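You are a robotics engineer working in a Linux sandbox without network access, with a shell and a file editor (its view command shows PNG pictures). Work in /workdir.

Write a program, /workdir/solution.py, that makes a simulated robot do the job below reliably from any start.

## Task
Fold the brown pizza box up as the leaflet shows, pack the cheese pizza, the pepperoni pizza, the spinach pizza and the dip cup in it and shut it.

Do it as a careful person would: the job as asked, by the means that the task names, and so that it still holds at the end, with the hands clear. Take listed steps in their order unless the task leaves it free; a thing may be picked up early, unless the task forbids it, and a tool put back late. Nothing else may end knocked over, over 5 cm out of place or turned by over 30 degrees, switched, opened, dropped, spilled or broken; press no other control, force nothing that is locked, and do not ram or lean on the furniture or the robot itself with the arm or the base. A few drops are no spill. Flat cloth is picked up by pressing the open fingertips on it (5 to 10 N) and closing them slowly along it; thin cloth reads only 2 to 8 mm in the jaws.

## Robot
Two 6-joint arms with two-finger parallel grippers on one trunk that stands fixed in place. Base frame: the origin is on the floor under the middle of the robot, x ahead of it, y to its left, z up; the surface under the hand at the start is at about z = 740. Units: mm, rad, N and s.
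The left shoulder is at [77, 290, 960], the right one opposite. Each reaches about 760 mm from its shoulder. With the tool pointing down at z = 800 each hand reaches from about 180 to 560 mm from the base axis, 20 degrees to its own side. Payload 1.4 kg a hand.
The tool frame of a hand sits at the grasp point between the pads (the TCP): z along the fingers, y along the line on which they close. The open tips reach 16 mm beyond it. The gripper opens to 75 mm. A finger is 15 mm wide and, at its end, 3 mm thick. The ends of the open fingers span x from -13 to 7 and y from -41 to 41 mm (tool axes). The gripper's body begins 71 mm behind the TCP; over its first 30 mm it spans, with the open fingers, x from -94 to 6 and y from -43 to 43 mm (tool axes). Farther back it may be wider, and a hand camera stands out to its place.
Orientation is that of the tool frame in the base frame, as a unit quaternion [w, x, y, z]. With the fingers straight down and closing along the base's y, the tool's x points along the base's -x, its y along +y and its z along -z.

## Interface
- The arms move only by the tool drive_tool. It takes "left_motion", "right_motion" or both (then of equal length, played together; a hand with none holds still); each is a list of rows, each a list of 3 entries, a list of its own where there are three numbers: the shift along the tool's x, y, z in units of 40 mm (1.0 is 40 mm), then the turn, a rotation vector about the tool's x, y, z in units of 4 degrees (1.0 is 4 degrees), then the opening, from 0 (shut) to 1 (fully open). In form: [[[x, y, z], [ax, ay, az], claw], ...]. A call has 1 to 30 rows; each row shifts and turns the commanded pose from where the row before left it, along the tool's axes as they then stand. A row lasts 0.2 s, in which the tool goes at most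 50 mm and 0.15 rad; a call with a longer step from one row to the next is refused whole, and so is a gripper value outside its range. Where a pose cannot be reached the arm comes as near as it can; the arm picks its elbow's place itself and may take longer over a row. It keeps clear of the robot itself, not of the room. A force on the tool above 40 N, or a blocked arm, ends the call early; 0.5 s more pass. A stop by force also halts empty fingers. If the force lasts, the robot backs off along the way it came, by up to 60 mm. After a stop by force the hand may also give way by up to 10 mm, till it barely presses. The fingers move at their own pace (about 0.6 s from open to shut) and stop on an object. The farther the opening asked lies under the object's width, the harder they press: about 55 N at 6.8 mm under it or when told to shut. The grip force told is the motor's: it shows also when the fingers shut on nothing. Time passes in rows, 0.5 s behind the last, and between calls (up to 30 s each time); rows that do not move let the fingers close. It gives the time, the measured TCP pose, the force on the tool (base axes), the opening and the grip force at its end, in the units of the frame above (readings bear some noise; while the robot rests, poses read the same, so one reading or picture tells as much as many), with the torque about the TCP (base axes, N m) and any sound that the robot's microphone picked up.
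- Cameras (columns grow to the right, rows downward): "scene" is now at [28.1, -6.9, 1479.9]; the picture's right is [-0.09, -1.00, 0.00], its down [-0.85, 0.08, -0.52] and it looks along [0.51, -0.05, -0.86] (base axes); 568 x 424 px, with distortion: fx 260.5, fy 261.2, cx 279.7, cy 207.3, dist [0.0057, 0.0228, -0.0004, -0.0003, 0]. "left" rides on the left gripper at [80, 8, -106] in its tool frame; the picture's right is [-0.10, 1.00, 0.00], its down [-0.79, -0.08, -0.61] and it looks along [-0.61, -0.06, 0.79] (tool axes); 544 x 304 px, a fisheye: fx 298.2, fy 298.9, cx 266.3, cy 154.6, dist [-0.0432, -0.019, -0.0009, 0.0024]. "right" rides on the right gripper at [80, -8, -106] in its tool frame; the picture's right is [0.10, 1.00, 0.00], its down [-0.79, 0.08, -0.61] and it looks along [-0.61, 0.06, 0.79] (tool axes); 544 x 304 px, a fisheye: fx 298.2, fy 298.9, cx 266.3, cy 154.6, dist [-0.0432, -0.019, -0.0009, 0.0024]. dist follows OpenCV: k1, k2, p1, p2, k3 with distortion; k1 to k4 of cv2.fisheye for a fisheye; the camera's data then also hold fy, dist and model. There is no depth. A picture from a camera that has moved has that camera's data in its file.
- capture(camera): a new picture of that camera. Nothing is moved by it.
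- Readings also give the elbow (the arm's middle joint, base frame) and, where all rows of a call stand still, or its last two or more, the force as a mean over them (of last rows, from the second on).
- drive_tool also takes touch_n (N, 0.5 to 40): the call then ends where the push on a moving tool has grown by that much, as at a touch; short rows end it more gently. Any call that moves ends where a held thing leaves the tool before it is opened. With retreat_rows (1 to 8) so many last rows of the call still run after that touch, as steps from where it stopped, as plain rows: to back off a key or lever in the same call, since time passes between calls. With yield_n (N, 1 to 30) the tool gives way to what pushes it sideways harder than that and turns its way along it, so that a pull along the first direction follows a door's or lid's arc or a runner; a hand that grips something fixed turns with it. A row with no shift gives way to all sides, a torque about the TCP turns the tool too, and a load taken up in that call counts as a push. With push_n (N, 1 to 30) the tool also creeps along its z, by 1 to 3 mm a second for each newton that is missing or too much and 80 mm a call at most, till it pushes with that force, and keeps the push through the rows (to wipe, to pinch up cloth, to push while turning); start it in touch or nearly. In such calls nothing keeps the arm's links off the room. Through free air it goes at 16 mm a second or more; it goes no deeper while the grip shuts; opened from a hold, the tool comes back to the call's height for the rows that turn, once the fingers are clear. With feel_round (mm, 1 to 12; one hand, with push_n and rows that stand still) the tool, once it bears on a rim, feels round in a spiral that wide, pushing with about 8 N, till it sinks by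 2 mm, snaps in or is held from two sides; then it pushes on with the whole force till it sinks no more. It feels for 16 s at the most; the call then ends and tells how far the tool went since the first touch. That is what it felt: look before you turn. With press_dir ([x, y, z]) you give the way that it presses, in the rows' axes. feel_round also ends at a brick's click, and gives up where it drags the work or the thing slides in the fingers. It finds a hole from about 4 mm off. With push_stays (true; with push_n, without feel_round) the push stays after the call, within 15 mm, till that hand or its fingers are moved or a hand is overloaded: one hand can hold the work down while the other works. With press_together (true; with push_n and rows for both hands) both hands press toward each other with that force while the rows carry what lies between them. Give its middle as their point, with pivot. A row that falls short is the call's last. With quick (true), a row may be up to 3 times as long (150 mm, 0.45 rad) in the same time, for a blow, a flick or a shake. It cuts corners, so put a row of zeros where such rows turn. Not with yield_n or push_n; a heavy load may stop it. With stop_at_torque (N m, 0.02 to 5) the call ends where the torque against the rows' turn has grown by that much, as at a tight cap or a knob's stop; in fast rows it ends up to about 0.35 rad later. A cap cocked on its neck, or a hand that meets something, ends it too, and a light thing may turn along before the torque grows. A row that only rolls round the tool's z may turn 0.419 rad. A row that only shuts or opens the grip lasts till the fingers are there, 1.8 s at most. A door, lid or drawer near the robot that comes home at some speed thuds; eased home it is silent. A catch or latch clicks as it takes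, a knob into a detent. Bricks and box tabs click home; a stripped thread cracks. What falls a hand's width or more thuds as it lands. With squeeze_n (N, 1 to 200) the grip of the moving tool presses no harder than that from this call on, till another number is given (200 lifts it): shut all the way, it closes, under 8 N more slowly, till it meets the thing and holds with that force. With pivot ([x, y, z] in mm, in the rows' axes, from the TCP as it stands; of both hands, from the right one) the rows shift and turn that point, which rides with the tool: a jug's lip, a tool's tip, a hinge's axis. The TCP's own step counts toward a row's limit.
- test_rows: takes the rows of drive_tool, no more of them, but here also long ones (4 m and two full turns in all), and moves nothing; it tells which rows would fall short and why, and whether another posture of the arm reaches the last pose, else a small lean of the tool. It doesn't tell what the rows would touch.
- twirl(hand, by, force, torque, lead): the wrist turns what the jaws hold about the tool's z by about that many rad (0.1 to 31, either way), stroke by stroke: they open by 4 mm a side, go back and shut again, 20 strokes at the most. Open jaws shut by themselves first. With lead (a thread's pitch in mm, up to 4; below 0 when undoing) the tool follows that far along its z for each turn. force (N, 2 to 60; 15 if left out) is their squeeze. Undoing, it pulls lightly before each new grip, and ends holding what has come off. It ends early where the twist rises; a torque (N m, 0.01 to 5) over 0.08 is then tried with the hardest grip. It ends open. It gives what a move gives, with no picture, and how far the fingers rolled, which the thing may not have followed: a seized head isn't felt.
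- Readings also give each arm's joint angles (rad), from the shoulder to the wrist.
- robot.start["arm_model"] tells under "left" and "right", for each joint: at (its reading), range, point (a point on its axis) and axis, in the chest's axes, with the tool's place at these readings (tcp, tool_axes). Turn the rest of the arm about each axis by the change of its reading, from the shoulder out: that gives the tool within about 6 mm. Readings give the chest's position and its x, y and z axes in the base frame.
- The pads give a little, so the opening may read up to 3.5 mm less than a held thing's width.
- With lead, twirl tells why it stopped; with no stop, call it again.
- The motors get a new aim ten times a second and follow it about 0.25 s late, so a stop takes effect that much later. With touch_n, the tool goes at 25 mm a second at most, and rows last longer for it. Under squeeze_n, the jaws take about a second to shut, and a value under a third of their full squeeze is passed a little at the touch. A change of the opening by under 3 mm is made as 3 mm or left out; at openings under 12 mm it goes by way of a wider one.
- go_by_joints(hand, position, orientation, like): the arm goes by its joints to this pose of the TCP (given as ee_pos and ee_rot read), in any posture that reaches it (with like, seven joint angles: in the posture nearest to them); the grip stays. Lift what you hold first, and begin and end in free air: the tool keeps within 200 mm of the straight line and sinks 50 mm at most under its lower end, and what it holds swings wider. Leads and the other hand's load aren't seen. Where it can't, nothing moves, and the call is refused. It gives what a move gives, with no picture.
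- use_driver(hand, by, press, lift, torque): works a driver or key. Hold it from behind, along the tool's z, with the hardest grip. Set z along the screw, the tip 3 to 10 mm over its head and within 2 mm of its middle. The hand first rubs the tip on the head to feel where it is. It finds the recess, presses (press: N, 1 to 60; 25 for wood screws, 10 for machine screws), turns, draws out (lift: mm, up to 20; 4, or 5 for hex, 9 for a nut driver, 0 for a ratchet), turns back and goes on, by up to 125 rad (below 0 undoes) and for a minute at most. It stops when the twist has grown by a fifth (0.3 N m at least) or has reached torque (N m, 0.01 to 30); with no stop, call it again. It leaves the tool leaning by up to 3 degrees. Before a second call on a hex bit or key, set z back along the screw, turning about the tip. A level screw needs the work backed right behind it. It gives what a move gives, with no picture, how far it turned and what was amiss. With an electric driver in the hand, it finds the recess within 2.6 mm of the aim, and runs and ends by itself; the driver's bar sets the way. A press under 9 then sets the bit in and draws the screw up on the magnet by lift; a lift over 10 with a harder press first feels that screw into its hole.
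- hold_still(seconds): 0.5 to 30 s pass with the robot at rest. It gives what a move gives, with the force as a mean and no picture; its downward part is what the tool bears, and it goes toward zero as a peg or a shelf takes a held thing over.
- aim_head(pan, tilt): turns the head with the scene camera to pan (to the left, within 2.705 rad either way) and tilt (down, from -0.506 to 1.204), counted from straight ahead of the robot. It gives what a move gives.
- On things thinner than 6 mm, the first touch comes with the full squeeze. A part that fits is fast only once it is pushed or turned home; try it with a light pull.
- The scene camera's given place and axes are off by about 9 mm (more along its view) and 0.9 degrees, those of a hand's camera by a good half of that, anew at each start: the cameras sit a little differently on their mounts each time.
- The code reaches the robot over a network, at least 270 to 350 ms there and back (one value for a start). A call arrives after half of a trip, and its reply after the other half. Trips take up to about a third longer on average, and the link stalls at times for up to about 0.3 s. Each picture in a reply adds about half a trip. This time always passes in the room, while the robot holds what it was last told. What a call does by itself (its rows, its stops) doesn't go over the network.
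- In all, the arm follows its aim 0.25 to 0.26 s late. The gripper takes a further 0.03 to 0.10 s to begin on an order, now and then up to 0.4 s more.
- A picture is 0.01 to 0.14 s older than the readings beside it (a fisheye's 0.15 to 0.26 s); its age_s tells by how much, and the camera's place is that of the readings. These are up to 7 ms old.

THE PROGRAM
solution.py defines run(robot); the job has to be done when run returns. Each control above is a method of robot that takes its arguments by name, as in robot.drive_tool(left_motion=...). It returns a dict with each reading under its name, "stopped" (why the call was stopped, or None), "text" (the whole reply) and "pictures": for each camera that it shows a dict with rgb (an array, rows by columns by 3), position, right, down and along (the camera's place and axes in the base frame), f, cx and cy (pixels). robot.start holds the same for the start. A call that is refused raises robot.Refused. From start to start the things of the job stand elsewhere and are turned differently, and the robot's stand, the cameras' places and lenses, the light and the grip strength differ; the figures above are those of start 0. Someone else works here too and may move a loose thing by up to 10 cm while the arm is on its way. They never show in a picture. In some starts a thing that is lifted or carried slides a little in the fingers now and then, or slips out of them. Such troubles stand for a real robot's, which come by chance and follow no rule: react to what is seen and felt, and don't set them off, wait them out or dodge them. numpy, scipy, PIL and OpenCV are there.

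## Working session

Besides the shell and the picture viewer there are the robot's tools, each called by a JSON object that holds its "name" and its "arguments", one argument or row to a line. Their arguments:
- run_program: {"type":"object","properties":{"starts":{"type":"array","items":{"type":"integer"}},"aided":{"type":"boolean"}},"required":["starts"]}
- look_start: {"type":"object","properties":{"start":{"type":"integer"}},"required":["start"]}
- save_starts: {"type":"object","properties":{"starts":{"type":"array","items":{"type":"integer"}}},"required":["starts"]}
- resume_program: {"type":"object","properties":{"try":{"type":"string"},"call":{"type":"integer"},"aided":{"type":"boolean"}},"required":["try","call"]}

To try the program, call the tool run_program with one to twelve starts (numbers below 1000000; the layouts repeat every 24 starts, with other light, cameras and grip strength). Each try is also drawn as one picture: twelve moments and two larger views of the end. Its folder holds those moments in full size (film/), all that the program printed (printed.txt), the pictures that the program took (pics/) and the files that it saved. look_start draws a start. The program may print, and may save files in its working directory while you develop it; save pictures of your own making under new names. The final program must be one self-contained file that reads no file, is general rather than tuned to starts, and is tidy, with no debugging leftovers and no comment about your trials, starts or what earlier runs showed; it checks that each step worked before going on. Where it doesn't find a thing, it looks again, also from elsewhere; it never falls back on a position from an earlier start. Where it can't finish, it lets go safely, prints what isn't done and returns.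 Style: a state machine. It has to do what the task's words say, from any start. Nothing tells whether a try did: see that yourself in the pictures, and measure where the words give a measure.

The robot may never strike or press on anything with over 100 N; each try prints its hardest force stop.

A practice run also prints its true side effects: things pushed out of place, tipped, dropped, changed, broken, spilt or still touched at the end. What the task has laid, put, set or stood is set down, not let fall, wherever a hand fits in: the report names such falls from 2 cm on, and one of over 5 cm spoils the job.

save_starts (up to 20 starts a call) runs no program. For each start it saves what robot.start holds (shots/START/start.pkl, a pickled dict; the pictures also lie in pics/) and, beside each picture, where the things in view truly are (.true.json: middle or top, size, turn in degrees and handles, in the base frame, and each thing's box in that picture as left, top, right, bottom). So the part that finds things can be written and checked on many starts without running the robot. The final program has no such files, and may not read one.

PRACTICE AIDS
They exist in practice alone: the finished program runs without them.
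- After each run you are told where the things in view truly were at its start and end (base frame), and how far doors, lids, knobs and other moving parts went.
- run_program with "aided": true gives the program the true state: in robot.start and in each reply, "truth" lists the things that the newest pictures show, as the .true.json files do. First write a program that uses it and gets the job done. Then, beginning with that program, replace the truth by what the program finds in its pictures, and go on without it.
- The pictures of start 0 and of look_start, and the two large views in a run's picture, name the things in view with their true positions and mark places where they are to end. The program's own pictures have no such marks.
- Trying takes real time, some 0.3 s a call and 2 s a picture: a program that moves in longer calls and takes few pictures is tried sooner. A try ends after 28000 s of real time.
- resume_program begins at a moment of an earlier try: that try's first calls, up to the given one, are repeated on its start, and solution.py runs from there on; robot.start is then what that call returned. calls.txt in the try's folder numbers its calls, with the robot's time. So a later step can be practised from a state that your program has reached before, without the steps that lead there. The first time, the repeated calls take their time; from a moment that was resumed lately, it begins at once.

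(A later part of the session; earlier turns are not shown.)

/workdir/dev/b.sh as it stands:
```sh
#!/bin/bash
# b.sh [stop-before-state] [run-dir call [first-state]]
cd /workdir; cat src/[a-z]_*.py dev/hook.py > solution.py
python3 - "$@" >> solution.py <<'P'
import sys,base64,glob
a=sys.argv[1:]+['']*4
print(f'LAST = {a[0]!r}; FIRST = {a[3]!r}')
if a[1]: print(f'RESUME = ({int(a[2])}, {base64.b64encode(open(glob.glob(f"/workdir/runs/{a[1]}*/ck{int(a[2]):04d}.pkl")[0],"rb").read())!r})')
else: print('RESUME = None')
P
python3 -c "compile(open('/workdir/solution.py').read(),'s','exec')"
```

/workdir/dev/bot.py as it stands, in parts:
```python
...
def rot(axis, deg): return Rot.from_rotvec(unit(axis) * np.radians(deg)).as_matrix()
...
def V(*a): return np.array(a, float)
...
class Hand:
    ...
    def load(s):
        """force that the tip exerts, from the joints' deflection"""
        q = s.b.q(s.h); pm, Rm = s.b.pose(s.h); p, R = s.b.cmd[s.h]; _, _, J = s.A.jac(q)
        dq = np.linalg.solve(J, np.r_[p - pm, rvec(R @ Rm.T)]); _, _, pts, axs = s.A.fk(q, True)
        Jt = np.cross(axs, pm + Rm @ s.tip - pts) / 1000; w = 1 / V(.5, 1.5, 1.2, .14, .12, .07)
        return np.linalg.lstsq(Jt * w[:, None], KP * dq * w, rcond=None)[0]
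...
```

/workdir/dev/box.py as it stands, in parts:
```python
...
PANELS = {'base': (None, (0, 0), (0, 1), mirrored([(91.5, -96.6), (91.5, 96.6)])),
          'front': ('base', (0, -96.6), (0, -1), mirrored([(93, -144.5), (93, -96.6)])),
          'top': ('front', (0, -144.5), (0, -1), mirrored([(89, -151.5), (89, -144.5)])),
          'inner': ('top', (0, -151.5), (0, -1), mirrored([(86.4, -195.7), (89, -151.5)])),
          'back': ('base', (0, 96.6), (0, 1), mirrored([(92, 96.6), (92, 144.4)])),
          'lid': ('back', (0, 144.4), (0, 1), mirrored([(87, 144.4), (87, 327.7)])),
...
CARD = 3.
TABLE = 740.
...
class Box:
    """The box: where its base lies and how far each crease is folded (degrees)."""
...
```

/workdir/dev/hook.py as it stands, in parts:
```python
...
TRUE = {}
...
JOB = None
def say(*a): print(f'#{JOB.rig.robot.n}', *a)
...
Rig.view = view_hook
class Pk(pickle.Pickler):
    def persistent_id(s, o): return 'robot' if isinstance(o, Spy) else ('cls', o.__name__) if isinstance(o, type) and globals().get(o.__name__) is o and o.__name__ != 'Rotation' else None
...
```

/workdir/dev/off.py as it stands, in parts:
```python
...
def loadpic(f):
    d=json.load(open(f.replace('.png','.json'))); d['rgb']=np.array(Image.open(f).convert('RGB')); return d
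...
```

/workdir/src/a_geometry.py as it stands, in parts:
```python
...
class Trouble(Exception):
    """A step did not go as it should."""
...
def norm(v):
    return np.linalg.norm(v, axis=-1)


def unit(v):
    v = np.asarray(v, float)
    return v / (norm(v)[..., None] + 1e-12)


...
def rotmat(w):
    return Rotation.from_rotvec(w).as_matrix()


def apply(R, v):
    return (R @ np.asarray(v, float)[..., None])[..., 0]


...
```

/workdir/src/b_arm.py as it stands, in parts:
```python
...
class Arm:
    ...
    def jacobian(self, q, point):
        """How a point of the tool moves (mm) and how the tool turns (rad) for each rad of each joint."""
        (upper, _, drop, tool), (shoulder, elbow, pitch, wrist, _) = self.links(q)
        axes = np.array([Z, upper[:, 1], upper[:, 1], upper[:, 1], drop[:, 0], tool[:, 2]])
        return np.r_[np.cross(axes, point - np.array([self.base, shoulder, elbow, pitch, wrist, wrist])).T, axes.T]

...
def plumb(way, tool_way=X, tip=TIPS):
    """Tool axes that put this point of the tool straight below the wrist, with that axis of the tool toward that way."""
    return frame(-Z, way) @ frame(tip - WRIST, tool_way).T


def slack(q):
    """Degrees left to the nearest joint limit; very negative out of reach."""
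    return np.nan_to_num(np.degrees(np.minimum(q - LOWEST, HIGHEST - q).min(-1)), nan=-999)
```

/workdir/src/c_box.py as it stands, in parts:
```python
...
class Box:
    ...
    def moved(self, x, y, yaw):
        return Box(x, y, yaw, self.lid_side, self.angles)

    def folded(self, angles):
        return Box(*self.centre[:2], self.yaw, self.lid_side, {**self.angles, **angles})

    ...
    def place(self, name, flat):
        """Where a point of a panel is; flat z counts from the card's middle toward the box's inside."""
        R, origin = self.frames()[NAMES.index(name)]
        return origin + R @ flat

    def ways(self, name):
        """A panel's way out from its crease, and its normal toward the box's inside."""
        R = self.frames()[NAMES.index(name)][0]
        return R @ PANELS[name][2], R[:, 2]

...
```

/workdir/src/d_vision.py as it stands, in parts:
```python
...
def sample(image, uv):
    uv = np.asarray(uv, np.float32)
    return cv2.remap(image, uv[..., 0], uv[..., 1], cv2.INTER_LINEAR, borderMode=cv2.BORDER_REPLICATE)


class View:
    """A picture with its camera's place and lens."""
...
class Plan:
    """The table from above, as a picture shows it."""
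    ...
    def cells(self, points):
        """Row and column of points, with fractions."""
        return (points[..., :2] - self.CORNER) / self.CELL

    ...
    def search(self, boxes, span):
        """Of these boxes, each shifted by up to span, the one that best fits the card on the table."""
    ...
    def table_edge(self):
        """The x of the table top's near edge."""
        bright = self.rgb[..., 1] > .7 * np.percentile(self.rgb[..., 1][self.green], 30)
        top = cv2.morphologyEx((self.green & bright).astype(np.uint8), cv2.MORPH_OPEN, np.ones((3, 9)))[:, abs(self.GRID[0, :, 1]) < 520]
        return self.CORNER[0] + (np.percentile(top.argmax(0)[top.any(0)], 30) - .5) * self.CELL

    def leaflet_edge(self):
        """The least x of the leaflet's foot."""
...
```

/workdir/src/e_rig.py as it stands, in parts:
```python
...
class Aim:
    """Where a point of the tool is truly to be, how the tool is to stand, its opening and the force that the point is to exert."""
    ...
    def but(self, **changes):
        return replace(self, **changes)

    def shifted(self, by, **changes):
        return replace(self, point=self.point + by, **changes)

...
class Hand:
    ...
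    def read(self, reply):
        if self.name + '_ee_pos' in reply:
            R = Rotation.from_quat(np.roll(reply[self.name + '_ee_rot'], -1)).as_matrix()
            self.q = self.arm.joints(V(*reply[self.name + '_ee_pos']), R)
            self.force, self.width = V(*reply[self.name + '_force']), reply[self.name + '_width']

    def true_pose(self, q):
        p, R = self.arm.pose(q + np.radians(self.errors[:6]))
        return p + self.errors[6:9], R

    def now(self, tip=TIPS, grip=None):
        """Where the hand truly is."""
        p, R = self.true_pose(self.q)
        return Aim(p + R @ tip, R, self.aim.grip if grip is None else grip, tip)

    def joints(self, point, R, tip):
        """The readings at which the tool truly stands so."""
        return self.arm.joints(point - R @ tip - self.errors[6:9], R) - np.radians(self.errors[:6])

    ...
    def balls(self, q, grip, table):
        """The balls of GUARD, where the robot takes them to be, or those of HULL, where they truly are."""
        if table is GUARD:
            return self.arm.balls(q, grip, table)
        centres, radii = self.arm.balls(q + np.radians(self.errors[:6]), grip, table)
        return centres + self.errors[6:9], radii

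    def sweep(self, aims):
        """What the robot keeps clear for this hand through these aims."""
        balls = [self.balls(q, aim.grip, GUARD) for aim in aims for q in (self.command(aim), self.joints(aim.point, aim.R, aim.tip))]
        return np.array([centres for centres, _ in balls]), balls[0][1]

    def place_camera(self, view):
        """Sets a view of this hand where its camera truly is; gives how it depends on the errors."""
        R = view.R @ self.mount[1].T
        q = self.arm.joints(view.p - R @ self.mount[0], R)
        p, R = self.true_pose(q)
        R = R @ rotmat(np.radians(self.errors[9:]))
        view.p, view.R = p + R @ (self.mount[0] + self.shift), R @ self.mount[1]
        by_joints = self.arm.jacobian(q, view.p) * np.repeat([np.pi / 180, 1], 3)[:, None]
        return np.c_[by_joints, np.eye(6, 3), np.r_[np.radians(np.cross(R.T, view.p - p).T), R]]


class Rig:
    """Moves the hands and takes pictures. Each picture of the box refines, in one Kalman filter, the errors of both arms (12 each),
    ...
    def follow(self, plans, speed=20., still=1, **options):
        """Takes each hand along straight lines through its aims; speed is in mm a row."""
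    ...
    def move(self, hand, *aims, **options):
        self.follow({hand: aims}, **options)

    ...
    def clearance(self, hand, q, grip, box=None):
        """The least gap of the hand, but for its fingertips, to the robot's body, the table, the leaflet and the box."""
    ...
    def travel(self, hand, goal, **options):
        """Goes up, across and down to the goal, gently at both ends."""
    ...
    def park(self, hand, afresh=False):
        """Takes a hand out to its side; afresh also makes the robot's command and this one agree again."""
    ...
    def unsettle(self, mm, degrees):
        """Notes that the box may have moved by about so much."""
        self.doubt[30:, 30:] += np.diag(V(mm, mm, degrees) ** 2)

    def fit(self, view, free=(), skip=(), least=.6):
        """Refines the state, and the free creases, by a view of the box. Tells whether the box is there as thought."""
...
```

```bash
cd /workdir; cat dev/bot.py; python3 - <<'P'
import json,glob
th={}
for s in range(24):
  for c in ['scene','left','right']:
    for t in json.load(open(f'/workdir/shots/{s}/pics/000_{c}.true.json'))['things']:
        if t['name'] not in th: th[t['name']]=t
for k,t in th.items(): print(k,{a:b for a,b in t.items() if a in('shut_open','handles','size')})
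P
```

```text
import time, pickle
import numpy as np, cv2
from scipy.spatial.transform import Rotation as Rot
np.set_printoptions(precision=1, suppress=True, linewidth=200)

def unit(v):
    v = np.asarray(v, float); return v / np.linalg.norm(v)
def quat_R(q): return Rot.from_quat([q[1], q[2], q[3], q[0]]).as_matrix()
def R_quat(R):
    q = Rot.from_matrix(R).as_quat(); return [float(q[3]), float(q[0]), float(q[1]), float(q[2])]
def rot(axis, deg): return Rot.from_rotvec(unit(axis) * np.radians(deg)).as_matrix()
def rvec(R): return Rot.from_matrix(R).as_rotvec()
def rmat(w): return Rot.from_rotvec(w).as_matrix()
def V(*a): return np.array(a, float)
X, Y, Z = np.eye(3)
DOWN = np.diag([-1., 1., -1.])
HANDS = ('left', 'right')
def frame(z, x):
    z = unit(z); x = unit(np.asarray(x, float) - z * np.dot(x, z)); return np.c_[x, np.cross(z, x), z]
KNOWN = ('clock', 'left_', 'right_', 'chest', 'head pan', 'left joints allow', 'right joints allow', 'stops so far')

class Bot:
    def __init__(s, robot, model=None):
        s.robot = robot; s.r = robot.start; s.cmd = {}; s.grip = {}; s.arm = {}; s.n = 0; s.log = []; s.verbose = True
        model = robot.start.get('arm_model') or MODEL
        for h in HANDS:
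            s.cmd[h] = s.pose(h); s.grip[h] = float(np.clip(s.r[h + '_width'] / 75, 0, 1))
            s.arm[h] = Arm(model[h], V(0, 0, 960))
    def pose(s, h): return np.array(s.r[h + '_ee_pos'], float), quat_R(s.r[h + '_ee_rot'])
    def q(s, h): return np.array(s.r[h + '_joint angles'])[Arm.USED]
    def F(s, h): return np.array(s.r[h + '_force'])
    def play(s, paths, **kw):
        """paths: hand -> list of (p, R, grip), one for each row"""
        n = max(len(v) for v in paths.values()); rows = {}
        for h, path in paths.items():
            path = list(path) + [path[-1]] * (n - len(path)); p0, R0 = s.cmd[h]; rows[h] = []
            for p, R, g in path:
                rows[h].append([(R0.T @ (p - p0) / 40).tolist(), (np.degrees(rvec(R0.T @ R)) / 4).tolist(), float(g)]); p0, R0 = p, R
        for i in range(0, n, 30):
            s.r = s.robot.drive_tool(**{h + '_motion': v[i:i + 30] for h, v in rows.items()}, **kw); s.n += 1
            extra = [l for l in s.r['text'].split('\n') if not l.startswith(KNOWN)]
            if extra: print('   !!', [e[:200] for e in extra])
            if any('short' in l for l in extra) and getattr(s, 'strict', True): raise RuntimeError('short')
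            if s.r['stopped']: break
        for h, path in paths.items():
            p, R, g = path[-1]; pm, Rm = s.pose(h); s.cmd[h] = (p, R); s.grip[h] = g
            s.log.append((h, p, R, kw, {k: v for k, v in s.r.items() if k.startswith(h)})); pickle.dump(s.log, open('log.pkl', 'wb'))
            if s.verbose: print(f'#{s.n} t={s.r["clock"]}', h, 'at', pm, 'err', pm - p, 'rot', np.degrees(rvec(Rm @ R.T)), 'F', s.F(h), 'w', s.r[h + '_width'], s.r[h + '_finger_force'], s.r['stopped'] or '')
            if s.r['stopped'] or any('short' in l for l in extra): s.cmd[h] = (pm, Rm)
            elif 'push_n' in kw: s.cmd[h] = (pm, R)
        return s.r
    def line(s, h, p, R=None, g=None, step=40, turn=.13, n=1, frm=None):
        p0, R0 = frm or s.cmd[h]; p = np.array(p, float); R = R0 if R is None else R; g = s.grip[h] if g is None else g
        w = rvec(R @ R0.T); n = max(n, int(np.ceil(max(np.linalg.norm(p - p0) / step, np.linalg.norm(w) / turn))))
        return [(p0 + (p - p0) * k / n, rmat(w * k / n) @ R0, g) for k in range(1, n + 1)]
    def arc(s, h, p, R, g=None):
        A = s.arm[h]; g = s.grip[h] if g is None else g; p = np.array(p, float)
        q0, _ = A.ik(*s.cmd[h], s.q(h), margin=0); q1, e = A.ik(p, R)
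        if e > 1: print('   unreachable', h, p, e)
        for n in range(1, 200):
            P = [A.fk(q0 + (q1 - q0) * k / n) for k in range(n + 1)]
            if all(np.linalg.norm(a[0] - b[0]) < 42 and np.linalg.norm(rvec(a[1].T @ b[1])) < .135 for a, b in zip(P, P[1:])): break
        return [(a, b, g) for a, b in P[1:]]
    def go(s, **goals): return s.play({h: s.arc(h, *v) for h, v in goals.items()})
    def move(s, h, p, R=None, g=None, step=40, n=1, **kw): return s.play({h: s.line(h, p, R, g, step, n=n)}, **kw)
    def by(s, h, d, **kw): return s.move(h, s.cmd[h][0] + d, **kw)
    def press(s, h, f, d=None, n=4, down=-Z, **kw):
        R = s.cmd[h][1]; d = np.zeros(3) if d is None else d
        return s.play({h: s.line(h, s.cmd[h][0] + d, n=n)}, push_n=f, press_dir=(R.T @ down).tolist(), **kw)
    def snap(s, c):
        s.r = r = dict(s.r, **s.robot.capture(camera=c)); s.n += 1
        if 'truth' in r: s.show(r['truth'])
        return Cam(r['pictures'][c])
    def show(s, truth):
        s.truth = getattr(s, 'truth', {}); s.truth.update({t['name']: t for t in truth})
        b = [t for t in truth if t['name'] == 'brown pizza box']
        print(f'#{s.n} TRUTH', [(t['centre'], t['yaw'], t['tilt']) for t in b], {t['name'][16:]: t['now'] for t in truth if 'now' in t and abs(t['now']) > 1.5})

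KP = V(290, 400, 260, 20, 18, 8)
class Hand:
    """One hand, steered by a point of the tool and the force that this point is to exert."""
    def __init__(s, b, h): s.b = b; s.h = h; s.A = b.arm[h]; s.tip = V(0, 0, 16); s.q = b.q(h); s.base = V(60, 300 if h == 'left' else -300, 0)
    def aim(s, P, R, f=None):
        p = P - R @ s.tip; q, e = s.A.ik(p, R, s.q)
        if e > 1: q, e = s.A.ik(p, R)
        if e > 1: raise RuntimeError(f'unreachable {s.h} {P} {e}')
        s.q = q
        if f is None: return p, R
        _, _, pts, axs = s.A.fk(q, True)
        return s.A.fk(q + np.cross(axs, P - pts) @ f / 1000 / KP)
    def at(s):
        p, R = s.b.pose(s.h); return p + R @ s.tip, R
    def load(s):
        """force that the tip exerts, from the joints' deflection"""
        q = s.b.q(s.h); pm, Rm = s.b.pose(s.h); p, R = s.b.cmd[s.h]; _, _, J = s.A.jac(q)
        dq = np.linalg.solve(J, np.r_[p - pm, rvec(R @ Rm.T)]); _, _, pts, axs = s.A.fk(q, True)
        Jt = np.cross(axs, pm + Rm @ s.tip - pts) / 1000; w = 1 / V(.5, 1.5, 1.2, .14, .12, .07)
        return np.linalg.lstsq(Jt * w[:, None], KP * dq * w, rcond=None)[0]
    def fly(s, P, R, g): s.aim(P, R); s.b.go(**{s.h: (P - R @ s.tip, R, g)})
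    def path(s, pts, g=None, still=1, **kw):
        g = s.b.grip[s.h] if g is None else g; rows = []; frm = s.b.cmd[s.h]
        for a in pts:
            p, R = s.aim(*a); rows += s.b.line(s.h, p, R, g, frm=frm); frm = (p, R)
        return s.b.play({s.h: rows + rows[-1:] * still}, **kw)
    def tell(s, tag=''):
        P, R = s.at(); print(f'#{s.b.n} {tag} {s.h} tip', P, 'z', R[:, 2].round(2).tolist(), 'load', s.load(), 'F', s.b.F(s.h), s.b.r['stopped'] or '')
    def land(s, P, R, n=4.):
        """down from P till the reading has grown by n; gives the aim"""
        for k in range(30):
            P = P - 2 * Z; s.path([(P, R)])
            if s.load()[2] < -n - 2 and s.b.F(s.h)[2] > n: return P
    def give(s, P, R):
        """mm that the tip gives way for each N"""
        s.aim(P, R); _, _, pts, axs = s.A.fk(s.q, True); J = np.cross(axs, P - pts)
        return J.T @ (J / KP[:, None]) / 1000
def plumb(u, x, tip=V(0, 0, 16)):
    """the tool's axes with the line from the wrist to the tip along u and the tool's x toward x"""
    return frame(u, x) @ frame(tip - V(-44, 0, -166), X).T
brown pizza box {'size': [183.0, 193.0, 3.0]}
cheese pizza {'size': [55.0, 55.0, 17.0]}
brown pizza box inside {'size': [156.0, 156.0]}
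pepperoni pizza {'size': [55.0, 55.0, 17.0]}
spinach pizza {'size': [55.0, 55.0, 17.0]}
dip cup {'size': [46.0, 46.0, 20.0]}
brown pizza box left lid wing {'handles': [[302.0, 166.0, 741.0]], 'shut_open': [90.0, 0.0]}
brown pizza box left back ear {'handles': [[347.0, 65.0, 741.0]], 'shut_open': [90.0, 0.0]}
brown pizza box lid {'shut_open': [90.0, 0.0]}
brown pizza box back wall {'shut_open': [90.0, 0.0]}
brown pizza box left side {'shut_open': [90.0, 0.0]}
brown pizza box left front ear {'handles': [[430.0, -208.0, 741.0]], 'shut_open': [90.0, 0.0]}
brown pizza box lid flap {'handles': [[385.0, 305.0, 741.0]], 'shut_open': [90.0, 0.0]}
brown pizza box right lid wing {'handles': [[530.0, 235.0, 741.0]], 'shut_open': [90.0, 0.0]}
brown pizza box right back ear {'handles': [[555.0, 128.0, 741.0]], 'shut_open': [90.0, 0.0]}
brown pizza box front wall {'shut_open': [90.0, 0.0]}
brown pizza box wall top {'shut_open': [90.0, 0.0]}
brown pizza box inner wall {'handles': [[420.0, -322.0, 741.0]], 'shut_open': [90.0, 0.0]}
brown pizza box right side {'shut_open': [90.0, 0.0]}
brown pizza box right front ear {'handles': [[527.0, -267.0, 741.0]], 'shut_open': [90.0, 0.0]}
serving board {'size': [84.0, 200.0, 12.0]}
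```

```bash
cd /workdir; python3 dev/mont.py 2 1.6 runs/004_start12/pics/005_left.png runs/004_start12/pics/008_left.png runs/004_start12/pics/010_left.png runs/004_start12/pics/013_left.png; cat dev/mont.py dev/crop.py dev/last.sh
```

```text
import sys
from PIL import Image, ImageDraw
def mont(files,out='/tmp/m.png',cols=3,scale=1.0):
    ims=[Image.open(f).convert('RGB') for f in files]
    ims=[i.resize((int(i.width*scale),int(i.height*scale)),Image.LANCZOS) for i in ims]
    w=max(i.width for i in ims); rows=[ims[k:k+cols] for k in range(0,len(ims),cols)]
    hs=[max(i.height for i in r) for r in rows]
    W=Image.new('RGB',(w*min(cols,len(ims)),sum(hs)))
    y=0;k=0
    for r,h in zip(rows,hs):
        for j,i in enumerate(r):
            W.paste(i,(j*w,y)); ImageDraw.Draw(W).text((j*w+3,y+2),files[k].split('/')[-1],fill=(255,255,0)); k+=1
        y+=h
    W.save(out)
if __name__=='__main__':
    mont(sys.argv[3:],cols=int(sys.argv[1]),scale=float(sys.argv[2]))
import sys,glob
from PIL import Image, ImageDraw
d=sorted(glob.glob('/workdir/runs/*/'))[-1]
cam=sys.argv[1]; box=list(map(int,sys.argv[2:6])); sc=float(sys.argv[6]); cols=int(sys.argv[7])
fs=[f for f in sorted(glob.glob(d+f'pics/*_{cam}.png')) if '/000_' not in f]
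if len(sys.argv)>8: fs=eval('fs['+sys.argv[8]+']')
w,h=int((box[2]-box[0])*sc),int((box[3]-box[1])*sc)
W=Image.new('RGB',(w*cols,h*((len(fs)+cols-1)//cols)))
for i,f in enumerate(fs):
    W.paste(Image.open(f).crop(box).resize((w,h),Image.LANCZOS),((i%cols)*w,(i//cols)*h)); ImageDraw.Draw(W).text(((i%cols)*w+2,(i//cols)*h),f[-14:],fill=(255,255,0))
W.save('/tmp/m.png')
#!/bin/bash
# montage of the pictures of the last run: cols scale [from] [to]
d=$(ls -d /workdir/runs/*/ | tail -1); cd $d/pics; echo $d
python3 /workdir/dev/mont.py ${1:-3} ${2:-1} $(ls *.png | grep -v ^000 | tail -n +${3:-1} | head -n ${4:-99})
```

View /tmp/m.png

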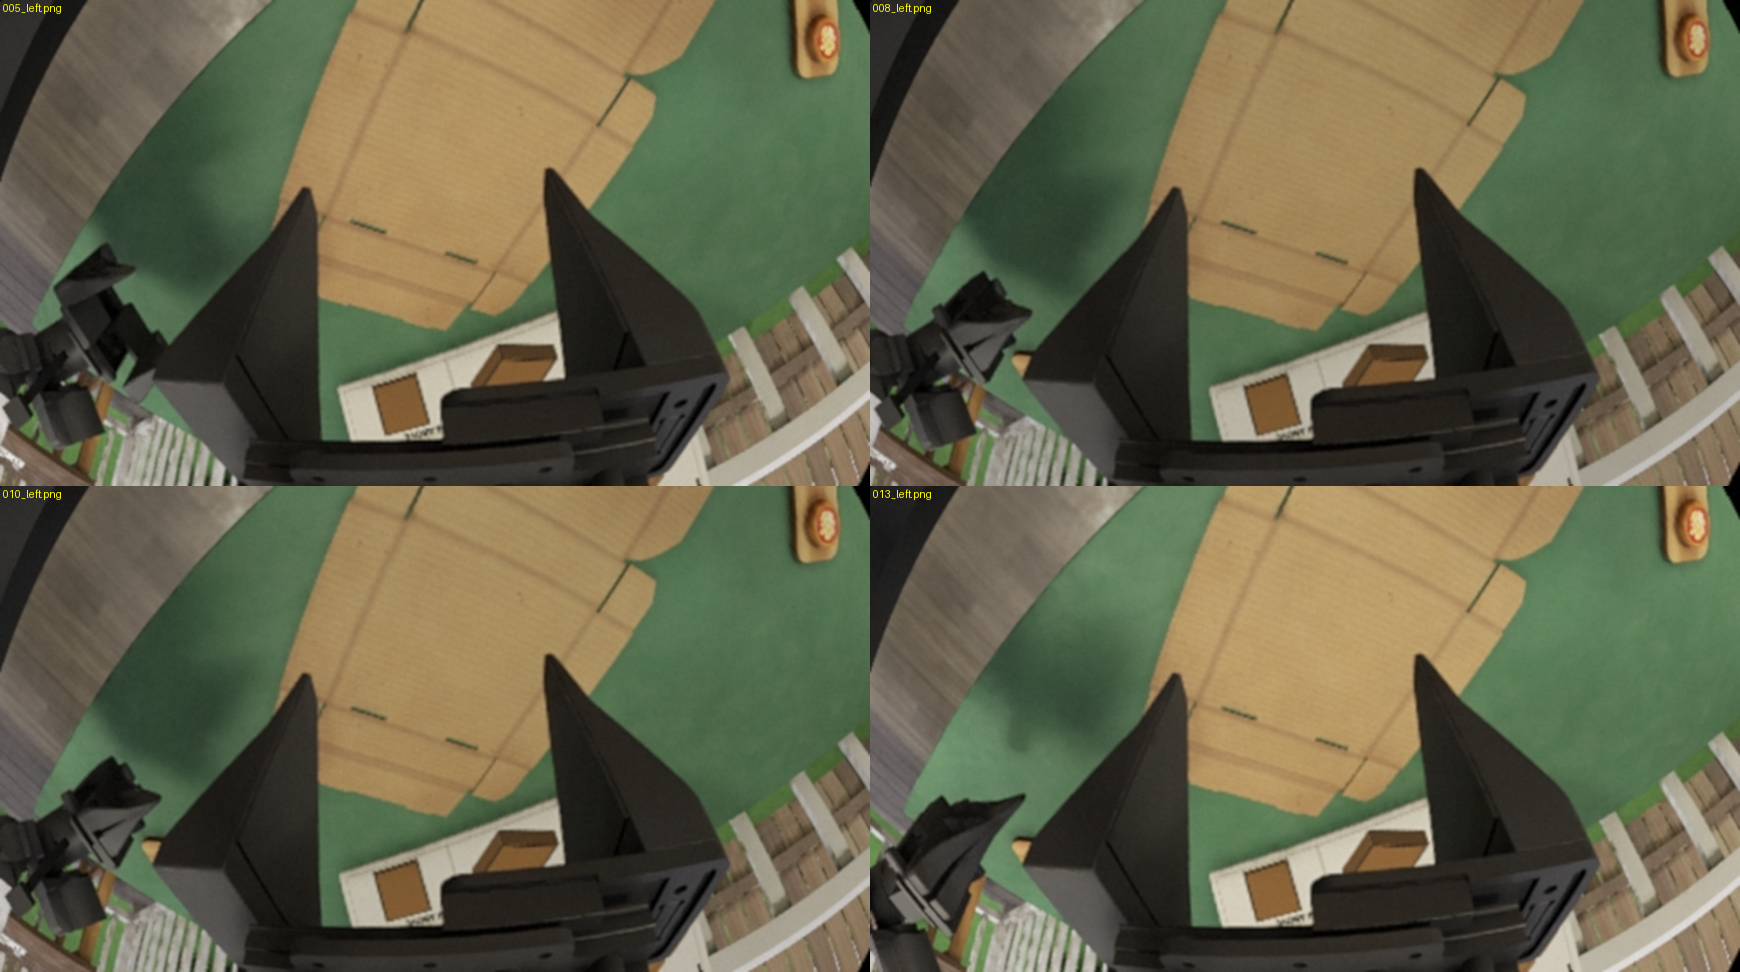

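```bash
cd /workdir; python3 dev/mont.py 2 1.7 runs/003_start4/pics/007_right.png runs/003_start4/pics/009_right.png runs/003_start4/pics/011_right.png runs/003_start4/pics/004_right.png
```

```text
(no output)
```

View /tmp/m.png

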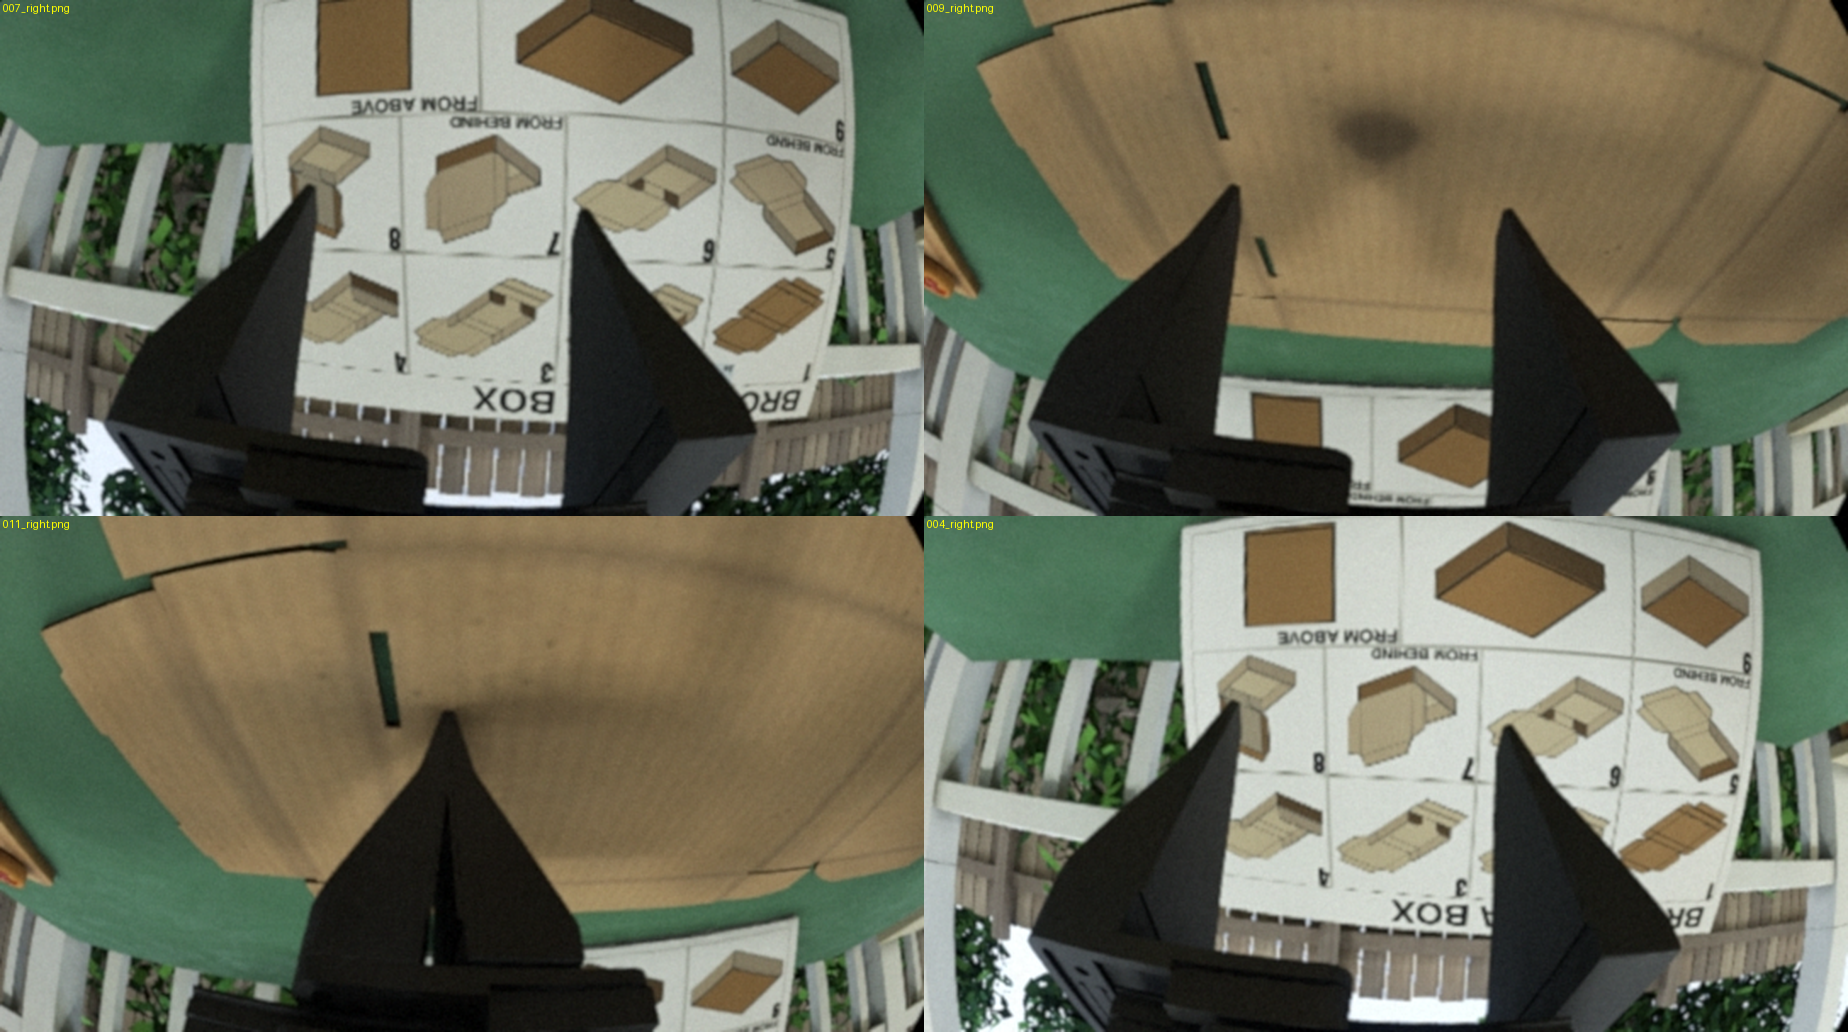

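```bash
cd /workdir; cat > src/f_hands.py <<'E'


# ---------------------------------------------------------------- what the hands do

def leanings(tilts, ways=8, rolls=8):
    """Tool axes that lean from plumb by each of these tilts, all ways round and in all rolls, and the tilt of each."""
    circle = lambda n: rot(Z, np.arange(n) * 360 / n)[:, :, 0]
    pairs = [(rot(axis, tilt) @ plumb(way), tilt) for tilt in tilts for axis in circle(ways if tilt else 1) for way in circle(rolls)]
    return tuple(np.array(part) for part in zip(*pairs))


class Crease:
    """The crease of a panel, across from a point of its free edge."""

    def __init__(self, box, name, spot):
        _, at, out, _ = PANELS[name]
        flat = box.folded({name: 0})
        self.name, self.width = name, (spot - at) @ out
        self.foot = flat.place(name, spot - out * self.width)
        self.out, self.up = flat.ways(name)

    def along(self, angle):
        return self.out * np.cos(np.radians(angle)) + self.up * np.sin(np.radians(angle))

    def normal(self, angle):
        return self.along(angle + 90)

    def at(self, angle, radius, behind=0.):
        return self.foot + self.along(angle) * radius - self.normal(angle) * behind


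class Hands(Rig):
    """Looks, presses and folds."""
    AXES, TILTS = leanings((0, 15, 30, 42, 54))

    def stances(self, hand, points, costs, box, avoid=None):
        """Ways for the shut fingertips to stand on one of the points, the best first, clear of the box and of the balls to avoid."""
        q = hand.joints(points[:, None], self.AXES, TIPS).reshape(-1, 6)
        cost = (costs[:, None] + (self.TILTS / 30) ** 2).ravel() + np.maximum(22 - slack(q), 0) / 8
        order = np.argsort(cost)[:(slack(q) > 6).sum()]
        best = np.inf, None
        for part in np.array_split(order, len(order) // 300 + 1):
            if not len(part) or cost[part[0]] > best[0]:
                break
            gaps = self.clearance(hand, q[part], 0, box) + 4
            if avoid is not None:
                gaps = np.minimum(gaps, gap(hand.balls(q[part], 0, GUARD), avoid) - 10)
            total = cost[part] + np.where(gaps > 2, np.maximum(20 - gaps, 0) / 8, np.inf)
            point, axes = divmod(part[total.argmin()], len(self.AXES))
            best = min(best, (total.min(), Aim(points[point], self.AXES[axes])), key=lambda pair: pair[0])
        return best

    def land(self, hand, aim, depth=9.):
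        """Comes down on the surface that lies about at the aim. Tells whether it is there."""
        self.move(hand, aim.shifted(6 * Z), speed=10)
        free = hand.force[2]
        for down in np.arange(0, depth, 1.5):
            self.move(hand, aim.shifted(-down * Z), speed=3)
            if hand.force[2] > np.clip(free + 3, 3.5, 6):
                return True
        return False

    def press(self, hand, aim, force):
        """Presses the shut fingertips on the card."""
        self.travel(hand, aim.shifted(16 * Z))
        if not self.land(hand, aim, 14):
            raise Trouble('nothing is felt under the fingertips')
        for share in (.6, 1, 1):
            self.move(hand, hand.aim.but(point=V(*hand.aim.point[:2], hand.now().point[2]), force=-Z * force * share), still=2)

    def let_up(self, *hands):
        """Ends a press without dragging the card."""
        self.follow({hand: [hand.aim.shifted(4 * Z, force=0 * Z), hand.aim.shifted(30 * Z, force=0 * Z)] for hand in hands}, speed=9)

    def work(self, hand, aims, **options):
        """Takes a hand through its aims while the other, which presses the card down, bears against it.
        The level part of each force is turned toward that other hand, so that the box does not swing round."""
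        holder = self.other(hand)
        press, plans = holder.aim.force[2] * Z, {hand: [], holder: []}
        for aim in aims:
            level, toward = aim.force * [1, 1, 0], unit((holder.aim.point - aim.point) * [1, 1, 0])
            if level @ toward > .8 * norm(level) > 0:
                level = toward * (level @ level) / (level @ toward)
            plans[hand].append(aim.but(force=level + aim.force[2] * Z))
            plans[holder].append(holder.aim.but(force=press - .6 * level))
        self.follow(plans, **options)

    def viewpoints(self, hand, targets, distances):
        """Aims from which the hand's camera sees one of the targets just ahead of the open fingers, and their joints."""
        R = self.AXES[self.TILTS < 45][:, None, None]
        offset = hand.mount[0] - TIPS + V(-.44, 0, .9) * V(*distances)[:, None]
        points = np.array(targets)[:, None] - apply(R, offset)
        R = np.broadcast_to(R, (*points.shape, 3)).reshape(-1, 3, 3)
        points = points.reshape(-1, 3)
        q, other = hand.joints(points, R, TIPS), self.other(hand)
        good = np.flatnonzero((slack(q) > 8) & (points[:, 2] > TABLE + 75))
        good = good[(self.clearance(hand, q[good], 1, self.box) > 25)
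                    & (gap(hand.balls(q[good], 1, GUARD), other.balls(other.sent, other.aim.grip, GUARD)) > 25)]
        return [Aim(points[i], R[i], 1.) for i in good], q[good]

    def look_from(self, hand, aim):
        self.travel(hand, aim)
        self.move(hand, aim, still=2)
        return self.view(hand)

    def calibrate(self, hand, looks=6):
        """Looks at the flat blank from the postures that tell most about the arm's errors."""
        first, shifts, good = 12 * self.hands.index(hand), [], 0
        aims, q = self.viewpoints(hand, [self.box.at(x, y) for x in (-50, 50) for y in (-110, 0, 120, 250)], (230, 290))
        for _ in range(looks + 4):
            doubt = self.doubt[first:first + 6, first:first + 6]
            turns = np.array([hand.arm.jacobian(joints, aim.point) for joints, aim in zip(q, aims)]) * np.repeat([1 / 70, 3], 3)[:, None]
            gain = np.linalg.slogdet(np.eye(6) + turns @ doubt @ turns.transpose(0, 2, 1))[1] - .25 * abs(q - hand.q).max(1)
            choice = gain.argmax()
            view = self.look_from(hand, aims.pop(choice))
            q = np.delete(q, choice, 0)
            shift = hand.camera_shift(view)
            if shift is not None:
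                shifts.append(shift)
                hand.shift = np.median(shifts, 0)
                hand.place_camera(view)
            good += self.fit(view)
            if good == looks:
                return
        raise Trouble(f'the {hand.name} camera does not find the blank')

    def drag(self, goal, spots):
        """Slides the box to the goal with both hands pressed on it, each on one of its flat spots."""
        box, stance, avoid = self.box, {}, None
        way = [box.moved(*(box.centre + (goal.centre - box.centre) * share)[:2], box.yaw + (goal.yaw - box.yaw) * share)
               for share in np.linspace(0, 1, 7)]
        for hand, flat in zip(self.hands[::-box.lid_side], spots):
            ends = np.array([[end.at(x, y, CARD) for x, y in flat] for end in (box, goal)])
            reach = norm((ends - hand.arm.base)[..., :2])
            costs = np.maximum(reach - 430, 0).sum(0) / 40 + np.where(ends[..., 0].min(0) < self.table_edge + 20, 99, 0)
            cost, aim = self.stances(hand, ends[0], costs, box, avoid)
            if cost > 50:
                raise Trouble('no place to press on the box')
            spot = (aim.point - box.centre) @ box.axes
            stance[hand] = spot, aim
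            avoid = hand.sweep([aim.but(point=step.at(*spot)) for step in way])
        for hand, (_, aim) in stance.items():
            self.press(hand, aim, 10)
        plans = {}
        for hand, (spot, _) in stance.items():
            points = [hand.aim.point + step.at(*spot) - box.at(*spot) for step in way]
            pulls = 4.3 * unit(np.gradient(points, axis=0))
            plans[hand] = [hand.aim.but(point=point, force=pull - 10 * Z) for point, pull in zip(points, pulls)] + [hand.aim.but(point=points[-1])]
        self.box = goal
        self.unsettle(10, 2.5)
        self.follow(plans, speed=8)
        self.let_up(*self.hands)
E
cat > src/g_job.py <<'E'


# ---------------------------------------------------------------- the job

class Job:
    """The state machine: each state is a method that gives the name of the next."""

    def __init__(self, robot):
        self.rig = Hands(robot)

    def step(self, state):
        return getattr(self, state)()

    def overview(self):
        """Clears the view and looks at the table with the scene camera."""
        for hand in self.rig.hands:
            self.rig.park(hand)
        return self.rig.view()

    def survey(self):
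        rig = self.rig
        for hand in rig.hands:
            rig.park(hand, afresh=True)
        view = rig.view()
        rig.box = Plan(view).search([Box(450, -84 * side, yaw, side) for side in (1, -1) for yaw in range(-48, 49, 3)], 400)
        rig.unsettle(30, 4)
        if not rig.fit(view):
            raise Trouble('the blank is not found')
        plan = Plan(view)
        rig.table_edge, rig.leaflet_edge = plan.table_edge(), plan.leaflet_edge()
        return 'calibrate'

    def calibrate(self):
        for hand in self.rig.hands:
            self.rig.calibrate(hand)
            self.rig.park(hand)
        return 'centre'

    def centre(self):
        rig = self.rig
        view = self.overview()
        if not rig.fit(view):
            raise Trouble('the blank is not found')
        plan, box = Plan(view), rig.box
        rig.table_edge = plan.table_edge()
        room = plan.room(box, rig.table_edge)
        goals = [box.moved(x, y, 0) for x in range(365, 426, 5) for y in range(-200, 201, 6) if not 110 < x - rig.table_edge < 156]

        def cost(goal):
            way = [box.moved(*(box.centre + (goal.centre - box.centre) * share)[:2], box.yaw * (1 - share)) for share in (.33, .67, 1)]
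            gaps = [sample(room, plan.cells(step.centre + Box.POINT @ step.axes.T)[None, :, ::-1]).min() for step in way]
            return (abs(goal.centre[0] - 395) + abs(goal.centre[1] + 84 * box.lid_side) / 2
                    + 4 * max(45 - gaps[-1], 0) + 20 * max(10 - min(gaps), 0))
        goal = min(goals, key=cost)
        if norm(goal.centre - box.centre) < 10 and abs(box.yaw) < 2.5:
            return 'sides'
        rig.drag(goal, [[(x, y) for x in range(-70, 71, 20) for y in rows] for rows in ((-70, -40), (230, 260))])
        return 'centre'
E
python3 - <<'P'
import re
s=open('/workdir/src/e_rig.py').read()
s=s.replace('''        R = view.R @ self.mount[1].T
        q = self.arm.joints(view.p - R @ self.mount[0], R)
        p, R = self.true_pose(q)
        R = R @ rotmat(np.radians(self.errors[9:]))
        view.p, view.R = p + R @ (self.mount[0] + self.shift), R @ self.mount[1]
        by_joints = self.arm.jacobian(q, view.p) * np.repeat([np.pi / 180, 1], 3)[:, None]
        return np.c_[by_joints, np.eye(6, 3), np.r_[np.radians(np.cross(R.T, view.p - p).T), R]]
''','''        q = self.arm.joints(*self.carrier(view))
        p, R = self.true_pose(q)
        R = R @ rotmat(np.radians(self.errors[9:]))
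        view.p, view.R = p + R @ (self.mount[0] + self.shift), R @ self.mount[1]
        by_joints = self.arm.jacobian(q, view.p) * np.repeat([np.pi / 180, 1], 3)[:, None]
        return np.c_[by_joints, np.eye(6, 3), np.r_[np.radians(np.cross(R.T, view.p - p).T), R]]

    def carrier(self, view):
        """The pose that the tool read when a view was taken."""
        R = view.given[1] @ self.mount[1].T
        return view.given[0] - R @ self.mount[0], R

    def camera_shift(self, view):
        view.p, view.R = view.given
        shift = view.camera_shift(*self.carrier(view))
        self.place_camera(view)
        return shift
''')
open('/workdir/src/e_rig.py','w').write(s)
s=open('/workdir/dev/hook.py').read()
s=s.replace("class Pk(","""_fit = Rig.fit
def fit_hook(self, view, *a, **k):
    ok = _fit(self, view, *a, **k); b = self.box
    say('fit', 'hand' if view.fisheye else 'scene', f'{view.share:.2f}', V(*b.centre[:2], b.yaw), 'err', V(*b.centre[:2], b.yaw) - true_pose(JOB) if 'brown pizza box' in TRUE else '')
    return ok
Rig.fit = fit_hook
class Pk(""")
open('/workdir/dev/hook.py','w').write(s)
P
dev/b.sh sides
```

```text
(no output)
```

{"name": "run_program", "arguments": {
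  "starts": [4],
  "aided": true
}}

```text
start 4: the program ran to its end; ended at 440 s after 218 calls; force stops 0; side effects: none; picture: runs/030_start4/film.png
truly, at the start (base frame, mm): brown pizza box middle [466.0, -72.0, 741.0], turned 5.0 degrees; cheese pizza middle [469.0, 381.0, 760.0], turned -53.0 degrees; brown pizza box inside top [466.0, -70.0, 743.0], turned 5.0 degrees; pepperoni pizza middle [594.0, -483.0, 760.0], turned 113.0 degrees; spinach pizza middle [548.0, 441.0, 760.0], turned 27.0 degrees; dip cup middle [498.0, -454.0, 762.0], turned 73.0 degrees; brown pizza box left front ear middle [362.0, -204.0, 741.0], turned to -0.0 degrees (shut 90.0, open 0.0); brown pizza box left side middle [351.0, -82.0, 741.0], turned to 0.0 degrees (shut 90.0, open 0.0); brown pizza box front wall middle [477.0, -192.0, 741.0], turned to -0.0 degrees (shut 90.0, open 0.0); brown pizza box wall top middle [479.0, -219.0, 741.0], turned to -0.0 degrees (shut 90.0, open 0.0); brown pizza box inner wall middle [482.0, -246.0, 741.0], turned to 0.0 degrees (shut 90.0, open 0.0); brown pizza box left back ear middle [340.0, 37.0, 741.0], turned to 0.0 degrees (shut 90.0, open 0.0); brown pizza box right front ear middle [592.0, -183.0, 741.0], turned to -0.0 degrees (shut 90.0, open 0.0); brown pizza box back wall middle [454.0, 49.0, 741.0], turned to -0.0 degrees (shut 90.0, open 0.0); brown pizza box right side middle [581.0, -61.0, 741.0], turned to 0.0 degrees (shut 90.0, open 0.0); brown pizza box lid flap middle [433.0, 274.0, 741.0], turned to 0.0 degrees (shut 90.0, open 0.0)
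truly, at the end (base frame, mm): brown pizza box middle [398.0, -86.0, 742.0], turned 1.0 degrees; cheese pizza middle [469.0, 381.0, 760.0], turned -53.0 degrees; brown pizza box inside top [398.0, -84.0, 743.0], turned 1.0 degrees; pepperoni pizza middle [594.0, -483.0, 760.0], turned 113.0 degrees; spinach pizza middle [548.0, 441.0, 760.0], turned 27.0 degrees; dip cup middle [498.0, -454.0, 762.0], turned 73.0 degrees; serving board middle [508.0, 411.0, 746.0], turned -53.0 degrees; serving board middle [546.0, -468.0, 746.0], turned 73.0 degrees; brown pizza box lid flap middle [393.0, 261.0, 742.0], turned to 0.0 degrees (shut 90.0, open 0.0); brown pizza box inner wall middle [401.0, -261.0, 742.0], turned to -0.0 degrees (shut 90.0, open 0.0); brown pizza box wall top middle [401.0, -234.0, 742.0], turned to -0.0 degrees (shut 90.0, open 0.0); brown pizza box left front ear middle [285.0, -210.0, 742.0], turned to 0.0 degrees (shut 90.0, open 0.0); brown pizza box front wall middle [400.0, -207.0, 742.0], turned to 0.0 degrees (shut 90.0, open 0.0); brown pizza box left lid wing middle [289.0, 152.0, 742.0], turned to 0.1 degrees (shut 90.0, open 0.0)
truly, parts that move: brown pizza box left front ear turns from 90 (shut) to 0 (open) degrees: -0 at the start, -0 to -0 on the way, 0 at the end; brown pizza box left side turns from 90 (shut) to 0 (open) degrees: 0 at the start, 0 to 0 on the way, 0 at the end; brown pizza box front wall turns from 90 (shut) to 0 (open) degrees: -0 at the start, -0 to -0 on the way, 0 at the end; brown pizza box wall top turns from 90 (shut) to 0 (open) degrees: -0 at the start, -0 to -0 on the way, -0 at the end; brown pizza box inner wall turns from 90 (shut) to 0 (open) degrees: 0 at the start, 0 to 0 on the way, -0 at the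 end; brown pizza box left back ear turns from 90 (shut) to 0 (open) degrees: 0 at the start, 0 to 0 on the way, 0 at the end; brown pizza box right front ear turns from 90 (shut) to 0 (open) degrees: -0 at the start, -0 to -0 on the way, 0 at the end; brown pizza box back wall turns from 90 (shut) to 0 (open) degrees: -0 at the start, -0 to -0 on the way, -0 at the end
#5 fit scene 0.97 [472.1 -64.9   5.2] err [6.1 7.1 0.2]
#5 == next calibrate t=8.5
#8 fit hand 0.97 [466.  -69.7   5.1] err [0.  2.3 0.1]
#11 fit hand 0.96 [464.4 -68.6   5. ] err [-1.6  3.4 -0. ]
#14 fit hand 0.98 [463.2 -68.3   5. ] err [-2.8  3.7 -0. ]
#17 fit hand 0.99 [462.9 -68.    5.1] err [-3.1  4.   0.1]
#20 fit hand 0.87 [462.9 -68.6   5.1] err [-3.1  3.4  0.1]
#23 fit hand 0.81 [462.7 -68.6   5.2] err [-3.3  3.4  0.2]
#27 fit hand 0.94 [464.7 -69.9   5.2] err [-1.3  2.1  0.2]
#30 fit hand 0.99 [463.8 -70.2   5.1] err [-2.2  1.8  0.1]
#33 fit hand 0.99 [463.5 -70.2   5.1] err [-2.5  1.8  0.1]
#36 fit hand 0.98 [463.2 -70.4   5.1] err [-2.8  1.6  0.1]
#39 fit hand 0.99 [463.2 -70.4   5.1] err [-2.8  1.6  0.1]
#42 fit hand 0.99 [463.2 -70.6   5.1] err [-2.8  1.4  0.1]
#43 == next centre t=83.5
#44 fit scene 0.96 [463.7 -70.5   5.1] err [-2.3  1.5  0.1]
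#64 == next centre t=121.7
#67 fit scene 0.95 [405.8 -83.3   1.4] err [-6.2  0.7 -0.6]
#86 == next centre t=166.1
#89 fit scene 0.95 [396.3 -85.    0.8] err [-4.7  1.  -0.2]
#107 == next centre t=209.7
#110 fit scene 0.95 [395.5 -84.9   0.7] err [-3.5  1.1 -0.3]
#129 == next centre t=254.4
#132 fit scene 0.95 [395.4 -85.1   0.7] err [-3.6  0.9 -0.3]
#150 == next centre t=297.7
#153 fit scene 0.95 [395.3 -85.1   0.7] err [-3.7  0.9 -0.3]
#172 == next centre t=342.2
#175 fit scene 0.95 [395.4 -85.3   0.7] err [-3.6  0.7 -0.3]
#194 == next centre t=386.7
#197 fit scene 0.95 [395.2 -85.1   0.6] err [-3.8  0.9 -0.4]
#215 == next centre t=430.1
#218 fit scene 0.95 [394.9 -85.    0.6] err [-3.1  1.  -0.4]
#218 == next sides t=438.9
```

```bash
cd /workdir; sed -n 40,70p runs/030*/calls.txt | cut -c1-150; python3 - <<'P'
exec(open('/workdir/dev/off.py').read())
v=View(loadpic('/workdir/runs/030_start4/pics/218_scene.png'))
pl=Plan(v); print(pl.table_edge(), pl.leaflet_edge())
P
```

```text
40 75.4 s drive_tool
41 76.8 s drive_tool
42 77.1 s capture
43 83.5 s drive_tool
44 83.8 s capture
45 89.0 s drive_tool
46 90.2 s drive_tool
47 91.7 s drive_tool
48 92.9 s drive_tool
49 94.1 s drive_tool
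50 95.4 s drive_tool
51 96.6 s drive_tool
52 97.8 s drive_tool
53 99.4 s drive_tool
54 100.9 s drive_tool
55 102.3 s drive_tool
56 106.8 s drive_tool
57 108.0 s drive_tool
58 109.4 s drive_tool
59 110.7 s drive_tool
60 112.3 s drive_tool
61 113.7 s drive_tool
62 115.1 s drive_tool
63 119.4 s drive_tool
64 121.7 s drive_tool
65 126.1 s drive_tool
66 130.6 s drive_tool
67 130.9 s capture
68 135.9 s drive_tool
69 137.1 s drive_tool
70 138.6 s drive_toolTraceback (most recent call last):
  File "<stdin>", line 2, in <module>
  File "<string>", line 6, in loadpic
FileNotFoundError: [Errno 2] No such file or directory: '/workdir/runs/030_start4/pics/218_scene.json'
```

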